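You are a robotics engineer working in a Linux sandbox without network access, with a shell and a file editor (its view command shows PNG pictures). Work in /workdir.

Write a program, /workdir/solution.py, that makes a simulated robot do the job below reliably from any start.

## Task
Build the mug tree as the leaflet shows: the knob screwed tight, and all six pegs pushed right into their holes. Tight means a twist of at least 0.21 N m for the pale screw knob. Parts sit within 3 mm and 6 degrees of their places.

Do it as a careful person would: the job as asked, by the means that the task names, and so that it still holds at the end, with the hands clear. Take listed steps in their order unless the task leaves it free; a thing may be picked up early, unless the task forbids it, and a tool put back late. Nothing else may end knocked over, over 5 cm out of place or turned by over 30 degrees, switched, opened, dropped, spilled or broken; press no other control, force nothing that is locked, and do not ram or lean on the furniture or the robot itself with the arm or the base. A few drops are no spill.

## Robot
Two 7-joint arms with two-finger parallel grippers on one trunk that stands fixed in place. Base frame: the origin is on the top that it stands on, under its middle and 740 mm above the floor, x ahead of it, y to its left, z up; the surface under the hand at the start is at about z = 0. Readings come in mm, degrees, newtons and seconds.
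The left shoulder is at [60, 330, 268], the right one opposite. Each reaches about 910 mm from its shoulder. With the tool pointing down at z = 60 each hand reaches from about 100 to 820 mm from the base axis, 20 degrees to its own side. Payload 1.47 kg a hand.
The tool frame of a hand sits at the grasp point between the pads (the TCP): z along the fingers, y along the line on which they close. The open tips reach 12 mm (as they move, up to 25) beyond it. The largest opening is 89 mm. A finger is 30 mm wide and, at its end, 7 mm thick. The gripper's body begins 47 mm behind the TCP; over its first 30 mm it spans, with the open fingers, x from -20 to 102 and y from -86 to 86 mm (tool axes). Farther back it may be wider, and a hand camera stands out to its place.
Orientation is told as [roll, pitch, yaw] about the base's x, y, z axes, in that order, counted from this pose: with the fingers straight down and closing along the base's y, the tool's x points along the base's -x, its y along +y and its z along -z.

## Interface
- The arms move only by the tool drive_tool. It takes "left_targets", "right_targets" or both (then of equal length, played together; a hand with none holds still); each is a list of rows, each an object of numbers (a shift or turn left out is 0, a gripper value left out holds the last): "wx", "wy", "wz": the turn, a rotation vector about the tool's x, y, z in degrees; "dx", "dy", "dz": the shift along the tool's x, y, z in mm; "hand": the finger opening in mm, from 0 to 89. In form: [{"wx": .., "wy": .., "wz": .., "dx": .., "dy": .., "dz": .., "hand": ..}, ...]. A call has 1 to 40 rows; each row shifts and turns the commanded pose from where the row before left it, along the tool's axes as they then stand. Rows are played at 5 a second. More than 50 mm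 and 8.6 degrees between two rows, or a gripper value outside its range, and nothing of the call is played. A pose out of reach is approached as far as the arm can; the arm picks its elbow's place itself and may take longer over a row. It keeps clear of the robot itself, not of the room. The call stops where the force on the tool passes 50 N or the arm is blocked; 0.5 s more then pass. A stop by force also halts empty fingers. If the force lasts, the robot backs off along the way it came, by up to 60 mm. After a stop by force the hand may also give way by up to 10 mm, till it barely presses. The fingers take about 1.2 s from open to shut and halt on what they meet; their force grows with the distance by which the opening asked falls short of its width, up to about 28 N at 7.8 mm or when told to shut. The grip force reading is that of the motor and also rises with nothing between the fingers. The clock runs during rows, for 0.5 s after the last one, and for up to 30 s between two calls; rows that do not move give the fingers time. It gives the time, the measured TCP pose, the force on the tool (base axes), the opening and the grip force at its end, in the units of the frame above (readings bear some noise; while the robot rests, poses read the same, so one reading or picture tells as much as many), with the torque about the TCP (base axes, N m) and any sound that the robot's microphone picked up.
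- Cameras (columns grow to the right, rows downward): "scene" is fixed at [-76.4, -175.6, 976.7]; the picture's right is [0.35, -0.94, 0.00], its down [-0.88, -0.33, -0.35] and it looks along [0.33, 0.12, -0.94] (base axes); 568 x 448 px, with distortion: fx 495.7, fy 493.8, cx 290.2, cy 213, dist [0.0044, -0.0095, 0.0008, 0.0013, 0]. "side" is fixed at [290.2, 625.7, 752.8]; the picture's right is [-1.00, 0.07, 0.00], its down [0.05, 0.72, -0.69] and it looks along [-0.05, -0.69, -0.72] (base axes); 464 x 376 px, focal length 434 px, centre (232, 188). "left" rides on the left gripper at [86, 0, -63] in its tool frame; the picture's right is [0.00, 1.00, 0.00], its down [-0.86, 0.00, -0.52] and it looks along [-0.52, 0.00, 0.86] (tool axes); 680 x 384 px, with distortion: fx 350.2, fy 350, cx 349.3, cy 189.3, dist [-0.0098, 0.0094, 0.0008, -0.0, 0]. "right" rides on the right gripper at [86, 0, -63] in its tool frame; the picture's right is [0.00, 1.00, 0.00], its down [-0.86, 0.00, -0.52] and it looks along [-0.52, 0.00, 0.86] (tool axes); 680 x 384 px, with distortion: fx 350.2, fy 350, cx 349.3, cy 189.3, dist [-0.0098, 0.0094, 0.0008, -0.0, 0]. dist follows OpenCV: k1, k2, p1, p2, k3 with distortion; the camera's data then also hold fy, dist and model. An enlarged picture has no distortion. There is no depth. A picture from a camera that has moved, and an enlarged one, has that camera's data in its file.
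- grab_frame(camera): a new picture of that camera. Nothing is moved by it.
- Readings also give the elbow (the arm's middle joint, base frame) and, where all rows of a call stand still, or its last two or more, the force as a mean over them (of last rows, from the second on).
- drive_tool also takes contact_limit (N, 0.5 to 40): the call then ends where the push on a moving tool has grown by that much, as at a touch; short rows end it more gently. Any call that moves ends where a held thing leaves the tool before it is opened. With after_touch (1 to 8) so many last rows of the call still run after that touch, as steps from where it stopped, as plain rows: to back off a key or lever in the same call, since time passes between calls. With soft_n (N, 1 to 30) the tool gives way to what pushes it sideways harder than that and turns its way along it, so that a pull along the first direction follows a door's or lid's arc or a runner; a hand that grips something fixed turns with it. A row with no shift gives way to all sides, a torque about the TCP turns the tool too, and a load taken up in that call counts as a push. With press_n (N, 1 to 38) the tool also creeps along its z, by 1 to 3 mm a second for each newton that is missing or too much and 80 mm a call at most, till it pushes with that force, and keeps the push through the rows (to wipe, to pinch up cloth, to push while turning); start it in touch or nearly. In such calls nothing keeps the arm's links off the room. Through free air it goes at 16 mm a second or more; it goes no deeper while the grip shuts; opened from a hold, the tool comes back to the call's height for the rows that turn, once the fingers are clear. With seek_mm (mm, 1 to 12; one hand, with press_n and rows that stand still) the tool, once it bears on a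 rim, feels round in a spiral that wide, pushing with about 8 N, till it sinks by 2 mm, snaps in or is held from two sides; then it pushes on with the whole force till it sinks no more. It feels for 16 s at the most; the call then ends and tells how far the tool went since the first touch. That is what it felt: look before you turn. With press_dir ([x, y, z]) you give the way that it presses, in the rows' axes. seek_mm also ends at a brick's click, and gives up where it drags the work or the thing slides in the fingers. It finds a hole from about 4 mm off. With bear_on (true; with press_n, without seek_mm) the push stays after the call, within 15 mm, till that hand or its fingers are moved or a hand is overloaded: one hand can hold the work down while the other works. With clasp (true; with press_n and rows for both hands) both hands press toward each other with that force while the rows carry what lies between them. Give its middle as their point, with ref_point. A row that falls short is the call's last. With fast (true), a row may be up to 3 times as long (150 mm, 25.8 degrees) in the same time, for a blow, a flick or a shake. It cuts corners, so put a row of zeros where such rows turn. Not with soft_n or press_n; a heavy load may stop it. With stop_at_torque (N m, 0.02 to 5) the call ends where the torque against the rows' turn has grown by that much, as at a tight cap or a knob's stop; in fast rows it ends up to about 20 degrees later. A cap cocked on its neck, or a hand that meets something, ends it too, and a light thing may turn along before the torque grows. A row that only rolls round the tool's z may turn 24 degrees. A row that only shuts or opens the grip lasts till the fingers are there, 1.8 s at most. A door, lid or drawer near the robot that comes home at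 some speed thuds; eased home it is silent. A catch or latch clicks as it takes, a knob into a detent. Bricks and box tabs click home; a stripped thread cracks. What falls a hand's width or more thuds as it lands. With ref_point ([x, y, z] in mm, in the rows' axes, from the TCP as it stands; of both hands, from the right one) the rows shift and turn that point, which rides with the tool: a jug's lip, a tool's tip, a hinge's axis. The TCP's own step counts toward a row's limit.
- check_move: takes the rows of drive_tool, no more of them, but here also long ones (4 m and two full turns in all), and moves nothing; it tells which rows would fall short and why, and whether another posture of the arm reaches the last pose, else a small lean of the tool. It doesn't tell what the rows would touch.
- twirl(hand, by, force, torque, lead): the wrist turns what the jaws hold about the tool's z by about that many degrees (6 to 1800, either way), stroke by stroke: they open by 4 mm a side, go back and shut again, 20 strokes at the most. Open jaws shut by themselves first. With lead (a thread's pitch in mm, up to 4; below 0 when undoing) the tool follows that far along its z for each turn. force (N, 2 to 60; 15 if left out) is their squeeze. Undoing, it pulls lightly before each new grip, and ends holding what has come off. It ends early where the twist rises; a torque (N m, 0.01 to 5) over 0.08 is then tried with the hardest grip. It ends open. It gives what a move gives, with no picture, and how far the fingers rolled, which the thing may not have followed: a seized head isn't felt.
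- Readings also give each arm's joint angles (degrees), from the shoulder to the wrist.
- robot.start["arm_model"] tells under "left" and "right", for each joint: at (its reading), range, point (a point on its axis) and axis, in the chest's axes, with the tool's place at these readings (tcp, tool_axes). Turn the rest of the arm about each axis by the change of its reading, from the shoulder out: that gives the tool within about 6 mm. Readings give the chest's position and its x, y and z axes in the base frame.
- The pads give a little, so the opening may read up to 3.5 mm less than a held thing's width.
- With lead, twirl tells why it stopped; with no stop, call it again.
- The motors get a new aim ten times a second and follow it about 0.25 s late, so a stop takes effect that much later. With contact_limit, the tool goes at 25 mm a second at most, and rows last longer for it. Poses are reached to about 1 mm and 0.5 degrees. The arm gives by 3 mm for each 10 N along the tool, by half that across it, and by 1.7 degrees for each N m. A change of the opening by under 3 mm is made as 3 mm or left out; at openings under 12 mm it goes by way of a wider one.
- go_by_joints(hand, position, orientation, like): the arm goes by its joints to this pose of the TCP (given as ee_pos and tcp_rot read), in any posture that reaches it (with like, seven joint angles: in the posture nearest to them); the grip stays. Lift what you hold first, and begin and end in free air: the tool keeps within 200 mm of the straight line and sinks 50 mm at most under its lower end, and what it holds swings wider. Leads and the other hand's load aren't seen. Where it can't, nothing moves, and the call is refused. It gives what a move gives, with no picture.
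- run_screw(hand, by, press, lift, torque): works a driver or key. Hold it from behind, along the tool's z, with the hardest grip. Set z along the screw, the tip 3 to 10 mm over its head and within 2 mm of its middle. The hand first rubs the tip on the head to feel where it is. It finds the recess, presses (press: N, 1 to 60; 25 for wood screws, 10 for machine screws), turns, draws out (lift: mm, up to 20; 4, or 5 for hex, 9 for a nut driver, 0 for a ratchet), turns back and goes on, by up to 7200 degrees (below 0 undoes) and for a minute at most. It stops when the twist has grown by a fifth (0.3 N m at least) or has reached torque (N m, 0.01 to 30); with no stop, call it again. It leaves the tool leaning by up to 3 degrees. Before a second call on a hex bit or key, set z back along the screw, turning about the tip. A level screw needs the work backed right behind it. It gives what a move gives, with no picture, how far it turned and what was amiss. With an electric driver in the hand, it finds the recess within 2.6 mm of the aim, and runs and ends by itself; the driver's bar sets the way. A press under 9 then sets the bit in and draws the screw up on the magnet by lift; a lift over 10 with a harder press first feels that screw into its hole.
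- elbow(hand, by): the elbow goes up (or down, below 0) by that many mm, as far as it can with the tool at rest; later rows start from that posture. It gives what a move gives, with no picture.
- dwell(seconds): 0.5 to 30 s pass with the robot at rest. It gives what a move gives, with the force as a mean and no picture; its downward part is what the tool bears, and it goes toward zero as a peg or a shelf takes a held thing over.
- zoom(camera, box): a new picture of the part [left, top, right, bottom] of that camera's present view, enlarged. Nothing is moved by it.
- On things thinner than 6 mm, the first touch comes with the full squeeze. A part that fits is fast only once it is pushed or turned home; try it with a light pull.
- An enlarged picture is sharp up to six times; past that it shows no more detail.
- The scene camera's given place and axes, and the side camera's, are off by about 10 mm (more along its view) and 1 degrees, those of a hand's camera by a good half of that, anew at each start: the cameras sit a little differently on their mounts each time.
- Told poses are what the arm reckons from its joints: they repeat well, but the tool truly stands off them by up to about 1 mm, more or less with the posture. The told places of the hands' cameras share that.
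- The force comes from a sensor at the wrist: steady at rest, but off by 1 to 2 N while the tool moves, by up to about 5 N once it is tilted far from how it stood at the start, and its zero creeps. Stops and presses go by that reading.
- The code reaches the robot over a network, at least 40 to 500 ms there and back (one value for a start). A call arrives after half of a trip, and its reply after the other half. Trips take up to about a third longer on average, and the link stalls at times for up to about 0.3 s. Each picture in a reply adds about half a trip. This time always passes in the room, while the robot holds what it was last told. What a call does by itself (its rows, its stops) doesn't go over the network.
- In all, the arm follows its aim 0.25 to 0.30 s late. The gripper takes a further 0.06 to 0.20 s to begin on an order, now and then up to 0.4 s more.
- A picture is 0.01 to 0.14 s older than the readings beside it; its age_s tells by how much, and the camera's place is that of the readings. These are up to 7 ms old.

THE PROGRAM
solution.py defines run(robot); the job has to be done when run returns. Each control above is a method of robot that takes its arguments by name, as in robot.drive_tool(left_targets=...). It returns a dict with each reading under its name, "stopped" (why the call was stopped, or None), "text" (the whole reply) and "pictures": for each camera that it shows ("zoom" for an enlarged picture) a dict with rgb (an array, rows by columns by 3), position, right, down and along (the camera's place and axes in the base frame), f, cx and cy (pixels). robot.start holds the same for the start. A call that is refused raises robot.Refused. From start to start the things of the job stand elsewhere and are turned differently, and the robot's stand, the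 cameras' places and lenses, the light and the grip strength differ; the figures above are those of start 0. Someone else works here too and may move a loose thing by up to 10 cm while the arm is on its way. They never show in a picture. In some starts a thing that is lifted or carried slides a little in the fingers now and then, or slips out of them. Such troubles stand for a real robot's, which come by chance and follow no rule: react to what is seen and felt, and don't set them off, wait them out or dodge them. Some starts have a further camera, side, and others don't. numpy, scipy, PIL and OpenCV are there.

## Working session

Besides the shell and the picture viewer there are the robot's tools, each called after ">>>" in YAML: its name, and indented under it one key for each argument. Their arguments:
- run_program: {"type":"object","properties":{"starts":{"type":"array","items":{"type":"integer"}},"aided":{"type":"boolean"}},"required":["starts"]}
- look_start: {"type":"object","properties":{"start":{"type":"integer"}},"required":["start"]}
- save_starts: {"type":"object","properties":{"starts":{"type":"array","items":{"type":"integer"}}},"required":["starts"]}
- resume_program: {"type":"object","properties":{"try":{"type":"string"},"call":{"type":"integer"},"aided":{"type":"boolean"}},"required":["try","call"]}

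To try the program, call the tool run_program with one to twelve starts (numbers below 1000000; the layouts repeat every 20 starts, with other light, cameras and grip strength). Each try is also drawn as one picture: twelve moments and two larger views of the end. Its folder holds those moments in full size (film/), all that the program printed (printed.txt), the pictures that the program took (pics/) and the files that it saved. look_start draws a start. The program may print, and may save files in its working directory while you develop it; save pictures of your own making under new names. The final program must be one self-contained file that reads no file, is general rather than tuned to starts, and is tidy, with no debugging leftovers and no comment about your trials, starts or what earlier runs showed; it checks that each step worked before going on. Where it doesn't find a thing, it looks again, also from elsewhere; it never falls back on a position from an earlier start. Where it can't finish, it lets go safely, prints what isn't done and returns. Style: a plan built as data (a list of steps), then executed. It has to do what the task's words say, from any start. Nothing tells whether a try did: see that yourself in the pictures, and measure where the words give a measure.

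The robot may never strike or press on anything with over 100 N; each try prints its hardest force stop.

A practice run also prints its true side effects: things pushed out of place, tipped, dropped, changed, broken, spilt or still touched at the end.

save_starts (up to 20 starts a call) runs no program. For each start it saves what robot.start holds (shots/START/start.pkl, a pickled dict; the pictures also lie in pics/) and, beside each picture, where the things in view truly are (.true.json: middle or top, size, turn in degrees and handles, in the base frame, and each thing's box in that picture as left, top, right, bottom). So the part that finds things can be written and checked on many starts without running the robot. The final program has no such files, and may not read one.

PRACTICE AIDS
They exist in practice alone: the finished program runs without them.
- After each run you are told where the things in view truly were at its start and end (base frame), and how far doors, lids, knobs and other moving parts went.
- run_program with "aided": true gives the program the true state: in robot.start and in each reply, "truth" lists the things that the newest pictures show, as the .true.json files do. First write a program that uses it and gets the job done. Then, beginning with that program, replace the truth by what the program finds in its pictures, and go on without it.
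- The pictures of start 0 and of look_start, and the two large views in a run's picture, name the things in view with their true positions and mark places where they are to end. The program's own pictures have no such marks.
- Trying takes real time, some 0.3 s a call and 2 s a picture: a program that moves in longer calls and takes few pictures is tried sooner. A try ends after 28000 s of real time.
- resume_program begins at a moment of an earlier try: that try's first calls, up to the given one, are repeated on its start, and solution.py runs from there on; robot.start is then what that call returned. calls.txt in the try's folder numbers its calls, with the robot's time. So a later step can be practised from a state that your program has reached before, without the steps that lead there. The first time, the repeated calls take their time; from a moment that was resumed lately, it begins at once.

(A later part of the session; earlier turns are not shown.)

```bash
cd /workdir && cat src/50_hands.py src/30_room.py
```

```text
# ---------------------------------------------------------------- going, looking, taking

HOVER, USUAL_COST = 95.0, 7.0
RAISING_LEANS = [25, 15, -60, -70]  # at which a thing that lies can be taken so as to stand it up
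STATIONS = [(400, 230, 165, 20.0), (310, 130, 90, 55.0), (310, 350, 90, WIDE_OPEN)]  # x, y, yaw, opening; left arm
STATION_HEIGHT = 410.0
PARKING_PLACES = [(x, y, STATION_HEIGHT) for x, y in ((320, 430), (300, 360), (220, 520), (140, 570))]


@dataclass
class Grip:
    """How a part is taken: where on its axis, how far the fingertips go past that point, and at what lean."""
    height: float
    depth: float
    width: float
    opening: float
    lean: float

    @property
    def least_opening(self):
        return self.width + 9

    def at(self, thing, yaw, lean=None):
        """The tool's pose. Close to the table, it grips nearer to the fingers' low corner and less deep."""
        lean = self.lean if lean is None else lean
        point = apply(thing.frame, UP * self.height)
        room = (point[2] if thing.upright else thing.shape.radius) - 2.5
        sin, cos = abs(np.sin(np.radians(lean))), np.cos(np.radians(lean))
        aside = np.clip(15 - (room - 6 * cos) / (sin + 1e-6), 0, 11) if lean else 0.0
        depth = min(self.depth, (room - (15 - aside) * sin) / cos)
        return pose_with([aside * np.sign(lean), 0, fingertip_reach(self.width) - depth], point, attitude(yaw, lean))

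    def poses(self, thing, leans):
        yaws = np.arange(0, 360, 15) if thing.upright else bearing(thing.axis) + np.array([0, 180])
        return [self.at(thing, yaw, lean) for lean in leans for yaw in yaws]


GRIPS = {HUB: Grip(28, 11, 57.6, 82, 35), SPACER: Grip(28, 11, 35.5, 60, 35), COLLAR: Grip(10, 7, 35.6, 60, 0),
         KNOB: Grip(25, 13, 30.8, 55, 0), PEG: Grip(49, 7, 14.0, 30, 0)}


def picking(grasp):
    return [backed(grasp, HOVER), grasp, shifted(grasp, UP * 90)]


def setting_down(load, rest):
    """The tool's pose that puts a load in this frame, or as little above it as keeps the fingers off the table."""
    T = rest @ inverse(load.facing_camera().frame)
    corners = apply(T, [(x, 0, fingertip_reach(GRIPS[load.shape].width)) for x in (-15, 15)])
    return shifted(T, UP * np.clip(3 - corners[:, 2].min(), 0, 12))


def withdrawn(T):
    """Where a hand goes once it has let go: straight up if it points down, else mostly outward."""
    outward = -T[:3, 2] * [1, 1, 0]
    return shifted(T, UP * 90 if norm(outward) < 0.3 else unit(outward) * 105 + UP * 25)


class Hands:
    """What the two arms can do with loose things."""

    def __init__(self, robot):
        self.rig = Rig(robot)
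        self.bench = Bench(self.rig)
        self.cameras = {arm: Camera(arm) for arm in self.rig.arms}

    @property
    def free_arms(self):
        return [arm for arm in self.rig.arms if arm.duty in (None, "parked") and not arm.load]

    def carrier(self, shape):
        return next((arm for arm in self.rig.arms if arm.load and arm.load.shape is shape), None)

    def travel(self, arm, choices, opening=None):
        """Takes the arm to the first pose of the best manoeuvre. Returns that one's index, or None if none works."""
        for route in Planner(arm, self.bench, opening, arm.load).routes(choices)[:8]:
            if arm.can_follow(np.concatenate([route.path, route.work])):
                arm.duty = None
                steps = np.clip(np.minimum(route.gaps, np.roll(route.gaps, -1)), 20, ROW_SHIFT)
                stopped = arm.follow(resample(arm.aim, route.path, steps), opening)
                if stopped:
                    raise Lost(f"the {arm.side} arm was stopped on its way")
                if not arm.is_at(route.path[-1], 8, 4):
                    raise Trouble(f"the {arm.side} arm fell short")
                return route.choice
        return None

    def go(self, arm, choices, opening=None):
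        """As travel, but with the other arm out of the way, and by way of its own parking place if need be."""
        self.park(self.rig.other(arm))
        choice = self.travel(arm, choices, opening)
        if choice is None and arm.duty is None:
            self.park(arm)
            choice = self.travel(arm, choices, opening)
        if choice is None:
            raise NoWay(f"the {arm.side} arm finds no way")
        return choice

    def park(self, arm):
        """Takes an arm that has no duty up and out to its own side, well away from the tree."""
        if arm.duty is None:
            side = np.sign(arm.linkage.shoulder[1])
            places = np.repeat(PARKING_PLACES, 5, 0) * [1, side, 1]
            poses = [[pose(place, attitude(side * (45 * (k % 5) - 270)))] * 2 for k, place in enumerate(places)]
            tree = self.bench.foot.place if self.bench.foot else np.zeros(3)
            costs = np.repeat([0, 3, 3, 4], 5) + np.maximum(300 - norm((places - tree)[:, :2]), 0) / 15
            choices = Choices(poses, costs=costs)
            if self.travel(arm, choices) is None and self.detour(arm, choices) is None:
                return
            arm.duty = "parked"
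            arm.straighten()

    def detour(self, arm, choices):
        """As travel, but first a little way up or inward, the fingers as they point or turned plumb."""
        place, inward = arm.aim[:3, 3], unit((arm.linkage.shoulder - arm.aim[:3, 3]) * [1, 1, 0])
        steps = [[pose(place + UP * rise + inward * nearer, R)] * 2 for rise in (0, 100, 200) for nearer in (0, 120)
                 for R in (arm.aim[:3, :3], attitude(bearing(arm.aim[:3, 1]) - 90))]
        routes = Planner(arm, self.bench, load=arm.load).routes(Choices(steps))
        for step, route in {route.choice: route for route in routes}.items():
            if (Planner(arm, self.bench, None, arm.load, (route.work[-1], route.joints)).routes(choices)
                    and self.travel(arm, Choices([steps[step]])) is not None):
                return self.travel(arm, choices)
        return None

    def views_from_above(self, arm, shift):
        """Views of the arm's half of the table, each at another opening of the fingers."""
        side, views = np.sign(arm.linkage.shoulder[1]), []
        changes = np.array(list(itertools.product((0, -50), (0, 50), (0, -20, 20))))
        for x, y, yaw, opening in STATIONS:
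            poses = [[pose([x + dx + shift[0], side * (y + dy + shift[1]), STATION_HEIGHT],
                           attitude(side * (yaw + turn + shift[2]), -15))] * 2 for dx, dy, turn in changes]
            self.park(self.rig.other(arm))
            if self.travel(arm, Choices(poses, costs=np.abs(changes) @ [0.1, 0.1, 0.2]), opening) is not None:
                views.append(self.cameras[arm].look())
        if self.cameras[arm].table is None:
            self.cameras[arm].calibrate(views)
        return views

    def survey(self, may_lie=tuple(KIT)):
        """Looks the table over with each free hand, from further places for as long as a part is missing."""
        views = []
        for shift in ((0, 0, 0), (70, 60, -40), (-70, -20, 40)):
            for arm in self.free_arms:
                views += self.views_from_above(arm, shift)
            if views:
                self.bench.take_stock(views, may_lie)
            if not self.bench.missing():
                return
            may_lie = tuple(KIT)
        self.bench.misses.clear()

    def grasp_options(self, things, arms, leans, onward):
        """Yields arm, thing and grasp wherever one of the choices `onward(arm, load)` can follow, the best first."""
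        for arm in arms:
            self.park(self.rig.other(arm))
        queue = []
        for thing, arm in itertools.product(things, arms):
            grasps = GRIPS[thing.shape].poses(thing, leans)
            choices = Choices([picking(grasp) for grasp in grasps], [thing])
            routes = Planner(arm, self.bench, GRIPS[thing.shape].least_opening).routes(choices)
            queue += [(route.cost + USUAL_COST, arm, thing, grasps[choice], route)
                      for choice, route in {route.choice: route for route in routes[::-1]}.items()]
        while queue:
            queue.sort(key=lambda option: -option[0])
            _, arm, thing, grasp, route = queue.pop()
            if route is None:
                yield arm, thing, grasp
                continue
            load = thing.moved(inverse(grasp))
            planner = Planner(arm, self.bench, GRIPS[thing.shape].width, load, (route.work[-1], route.joints))
            for best in planner.routes(onward(arm, load), [thing])[:1]:
                queue.append((route.cost + best.cost, arm, thing, grasp, None))

    def take_any(self, *what):
        """Takes a thing by the first of the grasp options that the robot can do. Returns the arm, or None."""
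        for arm, thing, grasp in itertools.islice(self.grasp_options(*what), 12):
            with contextlib.suppress(NoWay):
                self.take(arm, thing, grasp)
                return arm
        return None

    def take(self, arm, thing, grasp):
        """Looks at the thing from near, takes it and lifts it."""
        grip, camera, choices = GRIPS[thing.shape], self.cameras[arm], Choices([picking(grasp)], [thing])
        opening = grip.opening if Planner(arm, self.bench, grip.opening).routes(choices) else grip.least_opening
        self.go(arm, choices, opening)
        grasp = self.bench.inspect(camera.look(), thing) @ grasp
        arm.steer(backed(grasp, 62))
        blocked = arm.steer(backed(grasp, 10), contact_limit=5) or arm.steer(grasp, 5, contact_limit=5)
        try:
            if blocked and not arm.is_at(grasp):
                raise Lost(f"something is in the way to the {thing.shape.name}")
            self.bench.confirm(camera.look(), thing, 4)
            if abs(arm.set_fingers(0) - grip.width) > 4:
                raise Lost(f"the fingers did not close on the {thing.shape.name}")
        except Lost:
            arm.release(opening)
            arm.move(backed(arm.aim, HOVER))
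            raise
        load = thing.moved(inverse(arm.pose))
        arm.load = load.moved(pose([0, -load.middle[1], 0]))
        self.bench.loose.remove(thing)
        arm.move(shifted(arm.aim, UP * 30), 10)
        arm.move(shifted(arm.aim, UP * 60))

    def fetch(self, shape, arms, onward):
        """Returns the arm that holds a part of this shape, ready for the choices `onward(arm, load)`."""
        for _ in range(5):
            if self.carrier(shape):
                return self.carrier(shape)
            things = sorted((thing for thing in self.bench.loose if thing.shape is shape),
                            key=lambda thing: norm(thing.place - self.bench.foot.place))
            if not things:
                raise Lost(f"no {shape.name} is to be seen")
            standing_up = [thing for thing in things if thing.upright and not thing.upside_down]
            if (self.take_any(standing_up, arms, [GRIPS[shape].lean], onward)
                    or shape is PEG and self.take_any(things, arms, [0, 20, 38, -12, -42, -55], onward)):
                return self.carrier(shape)
            if not any(self.bring_within_reach(thing) for thing in things):
                raise NoWay(f"the {shape.name} is out of reach")
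        raise Trouble(f"the {shape.name} cannot be taken as it must be")

    def bring_within_reach(self, thing):
        """Stands a thing on a free spot in front of the robot, or lays it ready for that. Returns whether it could."""
        if thing.upside_down:
            moves = [(RAISING_LEANS, self.beds)]
        elif thing.upright:
            moves = [([0, 25, -25, -50], self.stands)]
        else:
            moves = [(RAISING_LEANS, self.stands), ([0, 20, -20], self.beds)]
        return any(self.relocate(thing, leans, rests(thing)) for leans, rests in moves)

    def stands(self, thing):
        """Frames, each with its cost, in which a thing could stand near where it is."""
        return [(upright(spot, yaw), 0.7 * rank) for rank, spot in enumerate(self.bench.free_spots(thing.middle))
                for yaw in range(0, 360, 30)]

    def beds(self, thing):
        """Frames, each with its cost, in which a thing could lie and be taken so as to stand it up."""
        beds = [Thing(thing.shape, shifted(lying(thing.shape, yaw), spot))
                for spot in self.bench.free_spots(thing.middle) for yaw in range(0, 360, 30)]
        grip, costs = GRIPS[thing.shape], {}
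        pickings = [picking(grip.at(bed, bearing(bed.axis) + 180 * (lean > 0), lean)) for lean in RAISING_LEANS for bed in beds]
        routes = [route for arm in self.free_arms
                  for route in Planner(arm, self.bench, grip.opening).routes(Choices(pickings), [thing])]
        for route in routes:
            bed = beds[route.choice % len(beds)]
            costs[bed] = min(route.cost, costs.get(bed, np.inf))
        return [(bed.frame, cost) for bed, cost in costs.items()]

    @staticmethod
    def settings(load, rests):
        """Ways to set a load down in any of these frames."""
        ends = [setting_down(load, frame) for frame, _ in rests]
        return Choices([[shifted(end, UP * 50), end, backed(end, 70)] for end in ends], costs=[cost for _, cost in rests])

    def relocate(self, thing, leans, rests):
        """Takes a thing at one of these leans and sets it down in one of these frames. Returns whether it could."""
        arm = self.take_any([thing], self.free_arms, leans, lambda _, load: self.settings(load, rests))
        if arm:
            self.set_down(arm, rests)
        return arm is not None

    def set_down(self, arm, rests):
        rest = Thing(arm.load.shape, rests[self.go(arm, self.settings(arm.load, rests))][0])
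        with contextlib.suppress(Misheld):
            self.measure_load(arm)
        end = setting_down(arm.load, rest.frame)
        arm.steer(shifted(end, UP * 15), contact_limit=6)
        arm.steer(shifted(end, -UP * 3), 4, contact_limit=3)
        self.bench.loose.append(rest.moved(pose((arm.carried.middle - rest.middle) * [1, 1, 0])))
        arm.release(GRIPS[rest.shape].opening)
        arm.move(backed(arm.aim, 70))

    def measure_load(self, arm, size=None):
        """Sees how the load sits in the fingers, enlarged to `size` round its lower end if given. Returns the view."""
        view = self.cameras[arm].look(apply(arm.carried.frame, UP * 18), size)
        load, agreement = measure_held(view.in_tool_frame(), arm.load)
        if agreement < 0.45:
            raise Misheld(f"the {load.shape.name} is not in the fingers as it was")
        arm.load = load
        return view


# ---------------------------------------------------------------- routes

TRUNK = [(0, 0, 54, 0, 115), (45, 0, 42, 70, 115), (-75, 0, 45, 70, 115), (-25, 0, 40, 100, 250),
         (-65, 0, 42, 250, 400), (-110, 0, 45, 400, 560), (-150, 0, 45, 560, 720)]
CRUISE_HEIGHTS = (0.0, 210.0, 330.0, 410.0)
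NEEDED_GAP, AMPLE_GAP = 4.0, 28.0
SAG = 25.0  # how far a load may slide down unnoticed on its way


@dataclass
class Obstacles:
    """Upright cylinders (x, y, radius, bottom, top), balls, the leaflet's frame and the wall."""
    cylinders: list = field(default_factory=list)
    balls: list = field(default_factory=list)
    leaflet: np.ndarray = None
    wall: tuple = None

    def gap(self, balls):
        """How far each of these balls is from the nearest obstacle."""
        x, y, z, radius = np.moveaxis(balls.astype(np.float32), -1, 0)
        gap = z + np.float32(NEEDED_GAP - 1)
        gap = np.where(gap - radius > NEEDED_GAP + 6, 3 * gap - 2 * (radius + NEEDED_GAP + 6), gap)
        for cx, cy, r, bottom, top in np.float32(self.cylinders):
            out, over = np.hypot(x - cx, y - cy) - r, np.maximum(z - top, bottom - z)
            gap = np.minimum(gap, np.hypot(np.maximum(out, 0), np.maximum(over, 0))
                             + np.minimum(np.maximum(out, over), 0))
        for cx, cy, cz, r in np.float32(self.balls):
            gap = np.minimum(gap, np.sqrt((x - cx) ** 2 + (y - cy) ** 2 + (z - cz) ** 2) - r)
        if self.leaflet is not None:
            depth, side, _ = np.moveaxis(apply(inverse(self.leaflet), balls[..., :3]), -1, 0)
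            face = unit([-LEAFLET_HEIGHT, LEAFLET_RUN]) @ [depth.ravel(), z.ravel()]
            stand = np.max([face.reshape(z.shape), z - LEAFLET_HEIGHT, np.abs(side) - LEAFLET_WIDTH / 2], 0)
            gap = np.minimum(gap, stand - 4)
            if self.wall is None:  # then the wall may be right behind the leaflet
                gap = np.minimum(gap, LEAFLET_DEPTH + 10 - depth)
        if self.wall is not None:
            gap = np.minimum(gap, self.wall[1] - 15 - balls[..., :3] @ self.wall[0])
        return gap - radius


def arc(start, goal, centre, long_way, count):
    """Poses that swing about the shoulder from start to goal, the tool turning one way round or the other."""
    s = np.arange(1, count + 1) / count
    a, b = start[:3, 3] - centre, goal[:3, 3] - centre
    radius = norm(a[:2]) + s * (norm(b[:2]) - norm(a[:2]))
    path = np.tile(np.eye(4), (count, 1, 1))
    path[:, :3, 3] = centre + radius[:, None] * heading(bearing(a) + s * wrap(bearing(b) - bearing(a)))
    path[:, 2, 3] = start[2, 3] + s * (goal[2, 3] - start[2, 3])
    quaternion = Rotation.from_matrix(goal[:3, :3] @ start[:3, :3].T).as_quat()
    twist = wrap(2 * np.degrees(np.arctan2(quaternion[2], quaternion[3])))
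    rest = rotation_vector(rotation(-UP * twist) @ goal[:3, :3] @ start[:3, :3].T)
    twist -= 360 * np.sign(twist) * long_way
    path[:, :3, :3] = rotation(s[:, None] * UP * twist) @ rotation(s[:, None] * rest) @ start[:3, :3]
    return path


@dataclass
class Choices:
    """Manoeuvres (poses joined by straight moves) of which any one will do, and the things they may come close to."""
    manoeuvres: list
    close_to: list = ()
    costs: list = None


@dataclass
class Route:
    """A way to the first pose of a manoeuvre, the room along it, and the posture in which the manoeuvre ends."""
    choice: int
    path: np.ndarray
    gaps: np.ndarray
    work: np.ndarray
    joints: np.ndarray
    cost: float


class Planner:
    """Tries manoeuvres in thought, for reach and for room."""

    def __init__(self, arm, bench, opening=None, load=None, start=None):
        self.arm, self.linkage, self.bench = arm, arm.linkage, bench
        self.start, self.joints = start or (arm.aim, arm.joints)
        self.bare = hand_balls(arm.opening if opening is None else opening)
        self.loaded = self.bare
        if load:
            self.loaded = np.r_[self.bare, load.balls(), load.moved(pose(-SAG * self.start[2, :3])).balls()]

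    def gaps(self, balls, paths, postures, obstacles):
        """The room that is left to the arm and to these balls of its hand, at each pose of each path."""
        hand = np.einsum("nkij,sj->nksi", paths[..., :3, :3], balls[:, :3]) + paths[..., None, :3, 3]
        hand = np.concatenate([hand, np.broadcast_to(balls[:, 3:], hand.shape[:-1] + (1,))], -1)
        links = self.linkage.balls(postures.reshape(-1, 7)).reshape(paths.shape[:2] + (-1, 4))
        gap = obstacles.gap(np.concatenate([hand, links[:, :, 1:]], 2)).min(-1)
        base = Obstacles([(*self.linkage.shoulder[:2], 58.0, 0.0, 200.0)]).gap(hand).min(-1)
        apart = norm(hand[:, :, :6, None, :3] - links[:, :, None, :6, :3])
        own = (apart - hand[:, :, :6, None, 3] - links[:, :, None, :6, 3]).min((-1, -2))
        return np.minimum(np.minimum(gap, base), own + 8)

    def routes(self, choices, away=()):
        """Routes that work, the best first; if need be, as if some things were `away`."""
        obstacles, near = (self.bench.obstacles(self.arm, [*away, *more]) for more in ((), choices.close_to))
        ways, works, picks = [], [], []
        for choice, poses in enumerate(choices.manoeuvres):
            work = np.concatenate([poses[0][None]] + [line(a, b, 6) for a, b in zip(poses, poses[1:])])
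            floor = -1.0
            for height in CRUISE_HEIGHTS:
                over = [shifted(T, UP * max(0.0, height - T[2, 3])) for T in (self.start, poses[0])]
                if over[0][2, 3] + over[1][2, 3] < floor + 30:
                    continue
                floor = over[0][2, 3] + over[1][2, 3]
                for long_way in (False, True):
                    swing_round = arc(over[0], over[1], self.linkage.shoulder, long_way, 22)
                    if lengths(over[0], swing_round)[1].sum() < 325:
                        ways.append(np.concatenate([line(self.start, over[0], 6), swing_round,
                                                    line(over[1], poses[0], 7)]))
                        works.append(work)
                        picks.append(choice)
        if not ways:
            return []
        ways, works = np.array(ways), np.array(works)
        count = ways.shape[1]
        postures, short = self.linkage.follow(self.joints, np.concatenate([ways, works], 1))
        slack = self.linkage.slack(postures)
        jerk = np.abs(np.diff(postures, axis=1)).max((1, 2))
        least_slack = min(2.0, self.linkage.slack(self.joints) - 0.5)
        good = np.flatnonzero((short.max(1) < 2.5) & (slack[:, :count].min(1) > least_slack)
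                              & (slack[:, count:].min(1) > 4) & (jerk < 32))
        if not len(good):
            return []
        on_way = self.gaps(self.loaded, ways[good], postures[good, :count], obstacles)
        at_work = self.gaps(self.bare, works[good], postures[good, count:], near).min(1)
        here = self.gaps(self.loaded, self.start[None, None], self.joints[None, None], obstacles)[0, 0]
        found = []
        for k, gaps, work_gap in zip(good, on_way, at_work):
            shifts, turns = lengths(self.start, ways[k])
            run = np.cumsum(shifts + 2 * turns)
            wanted = np.minimum(min(here - 2, NEEDED_GAP) + run / 8, NEEDED_GAP + (run[-1] - run) / 8).clip(None, 20)
            if work_gap < NEEDED_GAP or (gaps < np.minimum(wanted, (wanted + NEEDED_GAP) / 2)).any():
                continue
            cost = np.maximum(shifts / ROW_SHIFT, turns / ROW_TURN).sum() / 5
            cost += 0.4 * max(0, AMPLE_GAP - work_gap) + 2 * max(0, (wanted - gaps).max())
            cost += 0.15 * max(0, 30 - slack[k, count:].min()) + 0.1 * max(0, jerk[k] - 15)
            cost += 0.03 * max(0, abs(postures[k, -1, 2]) - 45)
            cost += 0.3 * max(0, 40 - np.hypot(postures[k, 6:, 1], np.abs(postures[k, 6:, 2]) - 90).min())  # shoulder lock
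            cost += 0 if choices.costs is None else choices.costs[picks[k]]
            found.append(Route(picks[k], ways[k], gaps, works[k], postures[k, -1], float(cost)))
        return sorted(found, key=lambda route: route.cost)
```

```bash
cd /workdir && cat src/10_arm.py
```

```text
# ---------------------------------------------------------------- arms

ROW_SHIFT, ROW_TURN, ROWS_A_CALL = 45.0, 8.0, 40
WIDE_OPEN, EMPTY = 89.0, 4.0
STRAIGHT_ELBOW = 24.0
CAMERA_PLACE = np.array([86.0, 0.0, -63.0])
CAMERA_AXES = rotation([0.0, -31.218, 0.0]) @ rotation(UP * 90)
LINK_BALLS = np.array([  # a hinge joint (origin and y), a roll joint (z), then x, y, z and the radius
    (1, 2, 0, 0, 0, 64), (1, 2, 0, 68, 5, 60), (1, 2, 0, 66, 108, 64), (1, 2, 0, 0, 125, 56), (3, 2, -52, 0, -80, 54),
    (3, 2, -8, 32, -6, 58), (3, 4, 0, -68, 0, 60), (3, 4, -66, -66, 68, 62), (3, 4, -78, 0, 85, 56),
    (3, 4, -78, 0, 165, 52), (5, 4, 0, -18, -105, 52), (5, 4, 0, -48, -18, 58), (5, 6, 0, 0, 0, 56),
    (5, 6, -62, 0, -2, 58)], float)


def fingertip_reach(opening):
    """How far the fingertips stand beyond the TCP; they swing on links of 55 mm."""
    return np.sqrt(55.0 ** 2 - (opening / 2 - 8.93) ** 2) - 31.5


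def hand_balls(opening):
    """Balls (x, y, z, radius in the tool frame) that cover a hand."""
    half, tip = opening / 2, fingertip_reach(opening)
    balls = [(86, 0, -63, 24), (52, 0, -78, 14), (0, 0, -68, 21), (0, 0, -140, 44), (0, 0, -185, 48), (0, 0, -245, 58)]
    for s in (-1, 1):
        balls += [(x, s * (half + 3.5), tip - 4, 4.5) for x in (-11, 0, 11)]
        balls += [(x, s * (half + 6), tip - 21, 8) for x in (-7, 7)]
        balls += [(0, s * (half + 12), tip - 40, 15), (0, s * (half + 25), tip - 60, 17),
                  (0, s * 32, -68, 21), (0, s * 18, -103, 37)]
    return np.array(balls, float)


def line(start, goal, count):
    """Poses along the straight way from start to goal, without the start."""
    s = np.arange(1, count + 1)[:, None] / count
    path = np.tile(np.eye(4), (count, 1, 1))
    path[:, :3, 3] = start[:3, 3] + s * (goal[:3, 3] - start[:3, 3])
    path[:, :3, :3] = rotation(s * rotation_vector(goal[:3, :3] @ start[:3, :3].T)) @ start[:3, :3]
    return path


def lengths(start, path):
    """The shift and the turn of each step of a path."""
    before = np.concatenate([start[None], path[:-1]])
    turn = rotation_vector(path[:, :3, :3] @ before[:, :3, :3].transpose(0, 2, 1))
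    return norm(path[:, :3, 3] - before[:, :3, 3]), norm(turn)


def resample(start, path, step=ROW_SHIFT, turn=ROW_TURN):
    """The same way in steps of at most this size, with a gentle start and end."""
    shifts, turns = lengths(start, path)
    run = np.r_[0, np.cumsum(np.maximum(shifts / step, turns / turn) + 1e-9)]
    ease = min(0.3, run[-1] / 2) if run[-1] * np.max(step) > 30 else 0.0
    marks = np.linspace(ease, run[-1] - ease, int(np.ceil(run[-1] - 2 * ease)) + 1)
    marks = np.r_[marks, run[-1]] if ease else marks[1:]
    poses = np.concatenate([start[None], path])
    index = np.clip(np.searchsorted(run, marks) - 1, 0, len(path) - 1)
    s = ((marks - run[index]) / (run[index + 1] - run[index]))[:, None]
    a, b = poses[index], poses[index + 1]
    out = a.copy()
    out[:, :3, 3] += s * (b[:, :3, 3] - a[:, :3, 3])
    out[:, :3, :3] = rotation(s * rotation_vector(b[:, :3, :3] @ a[:, :3, :3].transpose(0, 2, 1))) @ a[:, :3, :3]
    return out


def rows_for(start, path, opening=None):
    """A path as rows of drive_tool."""
    rows = []
    for before, after in zip([start, *path], path):
        step = inverse(before) @ after
        values = np.r_[step[:3, 3], rotation_vector(step[:3, :3])]
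        rows.append({key: round(float(v), 4) for key, v in zip(("dx", "dy", "dz", "wx", "wy", "wz"), values)})
        if opening is not None:
            rows[-1]["hand"] = float(opening)
    return rows


class Linkage:
    """The joints of one arm. Works on many postures at once."""

    def __init__(self, start, side):
        model = start["arm_model"][side]
        chest = pose(start["chest position"], np.array(start["chest axes"]).T)
        self.zero = np.array(model["at"])
        self.low, self.high = np.array(model["range"], float).T
        self.points = apply(chest, model["point"])
        self.axes = unit(np.array(model["axis"]) @ chest[:3, :3].T)
        self.tool = chest @ pose(model["tcp"], np.array(model["tool_axes"]).T)
        self.shoulder = self.points[1]
        self.skew = np.cross(np.eye(3), self.axes[:, None])

    def forward(self, joints):
        """The tool's poses, and a point on each joint's axis and its direction."""
        angle = np.radians(joints - self.zero)[..., None, None]
        turns = np.eye(3) + np.sin(angle) * self.skew + (1 - np.cos(angle)) * (self.skew @ self.skew)
        R, t = np.tile(np.eye(3), (len(joints), 1, 1)), np.zeros((len(joints), 3))
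        points, axes = np.empty((2, len(joints), 7, 3))
        for i in range(7):
            points[:, i], axes[:, i] = R @ self.points[i] + t, R @ self.axes[i]
            R = R @ turns[:, i]
            t = points[:, i] - R @ self.points[i]
        T = np.tile(np.eye(4), (len(joints), 1, 1))
        T[:, :3, :3], T[:, :3, 3] = R @ self.tool[:3, :3], R @ self.tool[:3, 3] + t
        return T, points, axes

    def follow(self, joints, paths):
        """The postures along paths, by least joint motion as the robot does it, and how far each falls short."""
        joints = np.tile(np.asarray(joints, float), (len(paths), 1))
        joints[:, 3] = np.maximum(joints[:, 3], STRAIGHT_ELBOW + 4)
        postures, short = [], []
        for goal in paths.transpose(1, 0, 2, 3):
            for _ in range(3):
                T, points, axes = self.forward(joints)
                turn = np.radians(rotation_vector(goal[:, :3, :3] @ T[:, :3, :3].transpose(0, 2, 1)))
                error = np.c_[(goal[:, :3, 3] - T[:, :3, 3]) / 300, turn]
                J = np.concatenate([np.cross(axes, T[:, None, :3, 3] - points) / 300, axes], -1)
                step = J @ np.linalg.solve(J.transpose(0, 2, 1) @ J + 1e-4 * np.eye(6), error[..., None])
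                step = np.degrees(step[..., 0])
                joints = np.clip(joints + step / np.maximum(norm(step)[:, None] / 30, 1), self.low, self.high)
            postures.append(joints)
            short.append(300 * norm(error))
        return np.stack(postures, 1), np.stack(short, 1)

    def slack(self, joints):
        """How far the joint that is nearest to an end of its range is from it."""
        return np.minimum(np.minimum(joints - self.low, self.high - joints).min(-1), joints[..., 3] - STRAIGHT_ELBOW)

    def balls(self, joints):
        """Balls that cover the arm from the shoulder to the wrist. The left arm is the right one's mirror image."""
        _, points, axes = self.forward(joints)
        hinge, roll = LINK_BALLS[:, :2].T.astype(int)
        y, z = (axes[:, joint] * np.sign(self.axes[0, 2]) for joint in (hinge, roll))
        frames = np.stack([np.cross(axes[:, hinge], z), y, z], 2)
        centres = points[:, hinge] + np.einsum("nkij,ki->nkj", frames, LINK_BALLS[:, 2:5])
        return np.concatenate([centres, np.broadcast_to(LINK_BALLS[:, 5:], centres.shape[:2] + (1,))], -1)


class Arm:
    """One arm: its readings, the pose it was last told to take, and its moves.

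    `load` is the thing in its fingers, in the tool frame. `duty` tells what keeps it where it is, if anything.
    """

    def __init__(self, rig, side):
        self.rig, self.side = rig, side
        self.linkage = Linkage(rig.robot.start, side)
        self.aim = self.pose
        self.load = self.duty = None

    def reading(self, name):
        return np.array(self.rig.readings[f"{self.side}_{name}"], float)

    @property
    def pose(self):
        R = Rotation.from_euler("xyz", self.reading("tcp_rot"), degrees=True).as_matrix()
        return pose(self.reading("ee_pos"), R @ FINGERS_DOWN)

    @property
    def joints(self):
        return self.reading("joint angles")

    @property
    def opening(self):
        return float(self.reading("opening"))

    @property
    def force(self):
        return self.reading("contact_force")

    @property
    def twist(self):
        return -float(self.reading("ft_torque") @ self.pose[:3, 2])

    @property
    def carried(self):
        """The load in the base frame."""
        return self.load.moved(self.pose)

    def balls(self):
        """Balls that cover the arm, the hand and its load as they stand."""
        hand = np.concatenate([hand_balls(self.opening)] + ([self.load.balls()] if self.load else []))
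        return np.r_[np.c_[apply(self.pose, hand[:, :3]), hand[:, 3]], self.linkage.balls(self.joints[None])[0]]

    def drive(self, rows, **options):
        """Plays rows, and makes sure that the load is still there. Returns the robot's reply."""
        opening = self.opening
        reply = self.rig.call("drive_tool", **{f"{self.side}_targets": rows}, **options)
        if self.load and self.opening < max(opening - 3, EMPTY):
            self.rig.call("dwell", seconds=1.0)
            if self.opening < EMPTY:
                name, self.load, self.aim = self.load.shape.name, None, self.pose
                raise Lost(f"the {name} slipped out of the fingers")
        return reply

    def follow(self, path, opening=None, pushing=False, **options):
        """Drives along poses. Returns why the robot stopped short, or None.

        A tool that is `pushing` is meant to stand off its aim.
        """
        for first in range(0, len(path), ROWS_A_CALL):
            part = path[first:first + ROWS_A_CALL]
            reply = self.drive(rows_for(self.aim, part, opening), **options)
            if not (pushing or reply["stopped"] or self.is_at(part[-1])):  # the arm may only be late
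                self.rig.call("dwell", seconds=1.5)
            on_course = pushing or self.is_at(part[-1])
            self.aim = part[-1] if on_course and not reply["stopped"] else self.pose
            if reply["stopped"]:
                return reply["stopped"]
        return None

    def is_at(self, T, shift=4.0, turn=2.0):
        return bool((np.ravel(lengths(self.pose, T[None])) < (shift, turn)).all())

    def move(self, goal, step=ROW_SHIFT, **options):
        return self.follow(resample(self.aim, goal[None], step), **options)

    def steer(self, goal, step=ROW_SHIFT, **options):
        """Moves by as much as the measured pose is off the goal, which makes up for friction in the joints."""
        return self.move(goal @ inverse(self.pose) @ self.aim, step, **options)

    def roll(self, angle, opening, step=23.5, lead=0.0, **options):
        """Sets the fingers, then turns about the tool's z, going along it by `lead` for each full turn."""
        parts = np.linspace(0, angle, int(np.ceil(abs(angle) / step)) + 1)
        return self.follow(np.array([self.aim @ upright(UP * lead * a / 360, a) for a in parts]), opening, **options)

    def roll_room(self, way):
        """How far the tool can still roll that way (+1 or -1) before the wrist nears its end."""
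        path = np.array([self.aim @ upright(0, way * angle) for angle in range(0, 361, 10)])
        wrist = np.abs(self.linkage.follow(self.joints, path[None])[0][0, :, 6])
        beyond = (wrist[1:] > self.linkage.high[6] - 12) & (np.diff(wrist) >= 0)
        return 10.0 * np.argmax(np.r_[beyond, True])

    def rest(self, rows=3):
        """Stands still, which gives the force as a mean."""
        self.follow(np.array([self.aim] * rows), pushing=True)
        return self.force

    def set_fingers(self, opening):
        self.follow(self.aim[None], opening, pushing=True)
        return self.opening

    def release(self, opening):
        self.load = self.duty = None
        self.set_fingers(opening)

    def bear_down(self, force):
        """Presses straight down, and goes on doing so while the other hand works."""
        self.drive([{"dz": 0.0}] * 2, press_n=force, press_dir=(-self.pose[2, :3]).tolist(), bear_on=True)
        self.aim = self.pose

    @property
    def crooked(self):
        """Whether the elbow has wandered far to one side, as it does over many moves."""
        return abs(self.joints[2]) > 25

    def straighten(self):
        """Brings a crooked arm back to a plain posture at the same pose. Needs free air round it."""
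        if self.crooked and not self.load:
            plain = np.array([0, -35, 0, 120, 0, 90, self.joints[6]])
            start = self.linkage.forward(plain[None])[0][0]
            like = self.linkage.follow(plain, line(start, self.aim, 12)[None])[0][0, -1]
            with contextlib.suppress(Trouble):
                self.rig.call("go_by_joints", hand=self.side, position=self.reading("ee_pos").tolist(),
                              orientation=self.reading("tcp_rot").tolist(), like=like.tolist())
            self.aim = self.pose

    def can_follow(self, path):
        """Asks the robot itself, which knows its own body best."""
        rows = rows_for(self.aim, resample(self.aim, path, 100, 20)[:ROWS_A_CALL])
        try:
            return "would fall short" not in self.rig.robot.check_move(**{f"{self.side}_targets": rows})["text"]
        except self.rig.robot.Refused:
            return True


class Rig:
    """The robot with its newest readings."""

    def __init__(self, robot):
        self.robot = robot
        self.readings = dict(robot.start)
        self.arms = [Arm(self, side) for side in ("left", "right")]

    def call(self, control, **arguments):
        try:
            reply = getattr(self.robot, control)(**arguments)
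        except self.robot.Refused as refusal:
            raise Trouble(f"{control} was refused: {refusal}") from refusal
        self.readings.update(reply)
        return reply

    def other(self, arm):
        return self.arms[arm is self.arms[0]]
```

```bash
cd /workdir && cat dev/t44.py; cat dev/t45.py; cat dev/fall.sh; cat dev/spy.py | head -120
```

```text
import sys,re; sys.path.insert(0,'/workdir/dev')
from vf import *
exec(open('dev/t43.py').read().split('rows=[]')[0].split('from vf import *')[1])
rows=P('/tmp/pres.pkl'); rng=np.random.default_rng(0); out=[]
for kind,name,run,k,*_ in rows:
    if rng.random()<.5: continue
    f=F(run,k); v=f['views'][0]; th=f['things'][0].moved(f['motion'])
    if kind=='confirm':
        for _ in range(2):
            t=th.moved(pose(heading(rng.uniform(0,360))*rng.uniform(20,70)))
            if not v.shows(t.middle): continue
            s,ag=settle([v],t,9,f['hiding']); d=min([norm(np.array(x['centre'])-s.middle) for x in v.truth if x['name'].endswith(name)]+[999])
            if d>8: out.append((kind,name,ag,pres2(v,s,f['hiding']),presence(v,s),run,k))
    elif kind=='seat':
        nxt={98:(SPACER,148),148:(HUB,200),200:(COLLAR,250)}.get(int(round(f['things'][0].place[2])))
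        if nxt:
            t=Thing(nxt[0],upright(th.place*[1,1,0]+UP*nxt[1])); r=fit([v],[t],(2,2,2,0,0,0),None,f['hiding']+[th],3,holes=False)
            out.append((kind,nxt[0].name,r.agreement,pres2(v,t),presence(v,t),run,k))
    else:
        hub=[h for h in f['hiding'] if h.shape is HUB][0]
        for a in (-60,60,-25,25):
            t=th.moved(turned(rotation(UP*a),hub.place))
            if not v.shows(t.middle): continue
            r=fit([v],[t],(1,1,5,2,2,0),t.frame,f['hiding'],9,holes=False); t=t.moved(r.motion)
            out.append((kind,name,r.agreement,pres2(v,t,f['hiding']),presence(v,t),run,k))
for key in sorted({r[:2] for r in out}):
    R=[r for r in out if r[:2]==key]; print(key,len(R),[(round(r[2],2),round(r[3],2)) for r in sorted(R,key=lambda r:-r[2]-r[3])[:6]])
# replay the first survey of logged runs: python3 dev/t45.py RUN...
import sys,re; sys.path.insert(0,'/workdir/dev')
from vf import *
class R:
    def __init__(s,run): s.start=P(f'runs/{run}/start.pkl')
def survey_views(run):
    ns=[]
    for l in open(f'runs/{run}/log.txt'):
        if 'STOCK' in l: break
        m=re.search(r'PIC (\d+) ',l)
        if m: ns.append(int(m[1]))
    rig=Rig(R(run)); views=[V(run,n) for n in ns]
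    for arm in rig.arms:
        Camera(arm).calibrate([v for v in views if v.side==arm.side])
    return rig,views
if __name__=='__main__':
  for run in sys.argv[1:]:
    rig,views=survey_views(run); b=Bench(rig); w0,l0=b.wall,b.leaflet; t0=time.time(); b.take_stock(views,(KNOB,))
    truth={(t['name'],*t['centre']):t for v in views for t in v.truth}.values()
    errs=[min([(round(norm(np.array(t['centre'])-th.middle),1)) for t in truth if t['name'].endswith(th.shape.name)]+[999]) for th in b.loose]
    print(run,len(b.loose),'worst',max(errs),[(th.shape.name,th.middle.round()) for th,e in zip(b.loose,errs) if e>6],'%.1fs'%(time.time()-t0))
    tl=[t for t in list(truth)+rig.robot.start['truth'] if 'leaflet' in t['name']]
    if tl:
        T=upright([*tl[0]['centre'][:2],0],tl[0]['yaw']+90)@pose([-96.5,0,0]); print('      leaflet err',(inverse(T)@b.leaflet)[:2,3],round(wrap(bearing(b.leaflet[:3,0])-bearing(T[:3,0]))),'start only',(inverse(T)@l0)[:2,3] if l0 is not None else None,'wall',w0 and (round(bearing(w0[0])),w0[1]),b.wall and (round(bearing(b.wall[0])),b.wall[1]))
#!/bin/bash
# run the fake on many layouts, 2 at a time
cd /workdir; rm -f /tmp/fa_*.txt; echo "$@" | tr ' ' '\n' | xargs -P2 -I{} sh -c 'timeout 280 python3 dev/fake.py {} > /tmp/fa_{}.txt 2>&1'; for n in "$@"; do uniq -c /tmp/fa_$n.txt | sed 's/^ *1 //; s/Not done: \([^;]*\);.*/NOT DONE from \1/' | grep -v "is built" | cut -c1-200; done


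# ======== dev spy
import sys as _sys, pickle as _pickle, time as _time, traceback as _tb
np.set_printoptions(suppress=True, linewidth=250, precision=1, sign=' ')
_log = open('log.txt', 'w'); _S = dict(pic=0, clock=0, rig=None, truth=[], meta={}, fits=[], t0=_time.time(), b=None)
def LOG(*a): print(f"{_S['clock']:6.1f}", *a, file=_log, flush=True)
def _who(n=3):
    skip = ('drive', 'follow', 'call', 'spy_call', 'carry_out', 'spy_carry', 'run', '_who', 'spy_fit', 'spy_look', '<lambda>', '<listcomp>', '<module>', 'spy_can', 'take_any')
    return '>'.join([f.name for f in _tb.extract_stack() if f.filename.endswith(('solution.py', 'lib_src.py')) and f.name not in skip][-n:])
def _true(T): return [(t['name'].split()[-1], *map(int, t['centre']), int(t['yaw']), t['tilt']) for t in T if 'leaf' not in t['name']]
_call = Rig.call
def spy_call(self, control, **k):
    r = _call(self, control, **k); _S['clock'] = r.get('clock', _S['clock']); _S['rig'] = self; _S['last'] = r
    if control in ('grab_frame', 'zoom'):
        _S['pic'] += 1; _S['truth'] = r.get('truth') or []
        tree = [t for t in _true(_S['truth']) if t[3] > 90 or t[0] == 'foot']
        LOG(f"PIC {_S['pic']} {k['camera']} {_who()}", str(tree).replace(' ', '') if tree else '')
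    else:
        for a in self.arms:
            if a.side + '_targets' in k or k.get('hand') == a.side or control == 'dwell':
                o = {x: (y if isinstance(y, (bool, str)) else np.round(y, 2).tolist()) for x, y in k.items() if 'targets' not in x and x != 'hand'}
                extra = [l[:150] for l in r['text'].split('\n') if l and not l.startswith(('left_', 'right_', 'chest', 'clock', 'left joints', 'right joints', 'stopped'))]
                LOG(f"{a.side[0]} {_who()} n{len(k.get(a.side + '_targets', []))} {o or ''} p{a.pose[:3, 3]} F{a.force} tw{a.twist:.2f} o{a.opening} J{a.joints.round().astype(int)}", 'STOP ' + r['stopped'][:90] if r['stopped'] else '', extra or '')
    return r
Rig.call = spy_call
_can = Arm.can_follow
def spy_can(self, path):
    ok = _can(self, path)
    if not ok:
        rows = rows_for(self.aim, resample(self.aim, path, 100, 20)[:ROWS_A_CALL])
        LOG('REFUSED', self.side, _who(), path[-1][:3, 3], path[-1][:3, 2], len(rows), self.rig.robot.check_move(**{f"{self.side}_targets": rows})["text"][:500].replace('\n', ' | '))
    return ok
Arm.can_follow = spy_can
_look = Camera.look
def spy_look(self, *a, **k):
    v = _look(self, *a, **k); v.n = _S['pic']; p = dict(list(_S['last']['pictures'].values())[0]); p['rgb'] = cv2.imencode('.png', p['rgb'])[1]
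    _pickle.dump(dict(pic=p, side=self.arm.side, frame=v.frame, table=v.table, tool=v.tool, opening=v.opening, in_way=v.in_way, truth=_S['truth']), open(f'v{v.n:03d}.pkl', 'wb'))
    return v
Camera.look = spy_look
_fit = fit
def _th(ts): return [(t.shape.name if t.shape is not DISC else 'disc', t.frame.copy()) for t in ts]
def spy_fit(views, things, spread, about=None, hiding=(), reach=4.0, **marks):
    f = _fit(views, things, spread, about, hiding, reach, **marks); who = _who()
    if 'find_parts' not in who and 'rated' not in who and 'swivelled' not in who and 'guess_held' not in who:
        c = things[0].middle
        LOG(f"   fit#{len(_S['fits'])} {who} v{[getattr(v, 'n', 0) for v in views]} {[t.shape.name for t in things]} d{apply(f.motion, c) - c} r{rotation_vector(f.motion[:3, :3])} -> {apply(f.motion, things[0].place)} yaw{things[0].moved(f.motion).yaw:.1f} ag{f.agreement:.2f} n{f.count}")
        _S['fits'].append(dict(views=[(getattr(v, 'n', 0), v.frame, v.tool, v.table, v.in_way) for v in views], things=_th(things), spread=spread, about=about, hiding=_th(hiding), reach=reach, marks=marks, motion=f.motion))
    return f
fit = spy_fit
_held = measure_held
def measure_held(view, load):
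    r, a = _held(view, load); LOG(f"   held v{getattr(view, 'n', 0)} {load.shape.name} {load.middle} -> {r.middle} turn{angle_between(r.axis, load.axis):.1f} ag{a:.2f}"); _S['fits'].append(dict(views=[(getattr(view, 'n', 0), view.frame, view.tool, view.table, view.in_way)], things=_th([load]), hiding=[], marks=dict(holes=False), motion=r.frame @ inverse(load.frame))); LOG(f"   fit#{len(_S['fits']) - 1} measure_held"); return r, a
_mount = camera_mount
def camera_mount(views):
    M, a = _mount(views); d = inverse(pose(CAMERA_PLACE, CAMERA_AXES)) @ M; LOG('MOUNT', d[:3, 3], rotation_vector(d[:3, :3]), round(a, 2)); return M, a
_stock = Bench.take_stock
def spy_stock(self, *a):
    _stock(self, *a); LOG('STOCK foot', self.foot.place[:2], [(t.shape.name, *t.middle.round().astype(int).tolist(), round(t.yaw if t.upright else bearing(t.axis))) for t in self.loose + self.bystanders], 'leaflet', None if self.leaflet is None else (self.leaflet[:2, 3], bearing(self.leaflet[:3, 0])), 'wall', self.wall)
Bench.take_stock = spy_stock
_carry = carry_out; _marks = []
def spy_carry(b, name, *a):
    LOG('=====', name); _S['b'] = b
    try: return _carry(b, name, *a)
    finally:
        _marks.append(round(_S['clock'])); _pickle.dump(_S['fits'], open('fits.pkl', 'wb'))
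carry_out = spy_carry
_init = Trouble.__init__
def _tinit(self, *a): LOG('!!!!!', type(self).__name__, *a); _init(self, *a)
Trouble.__init__ = _tinit
_run = run
def run(robot):
    _pickle.dump(dict(robot.start), open('start.pkl', 'wb'))
    try: _run(robot)
    finally: print(_marks, 'real %.0f cpu %.0f' % (_time.time() - _S['t0'], _time.process_time()))
```

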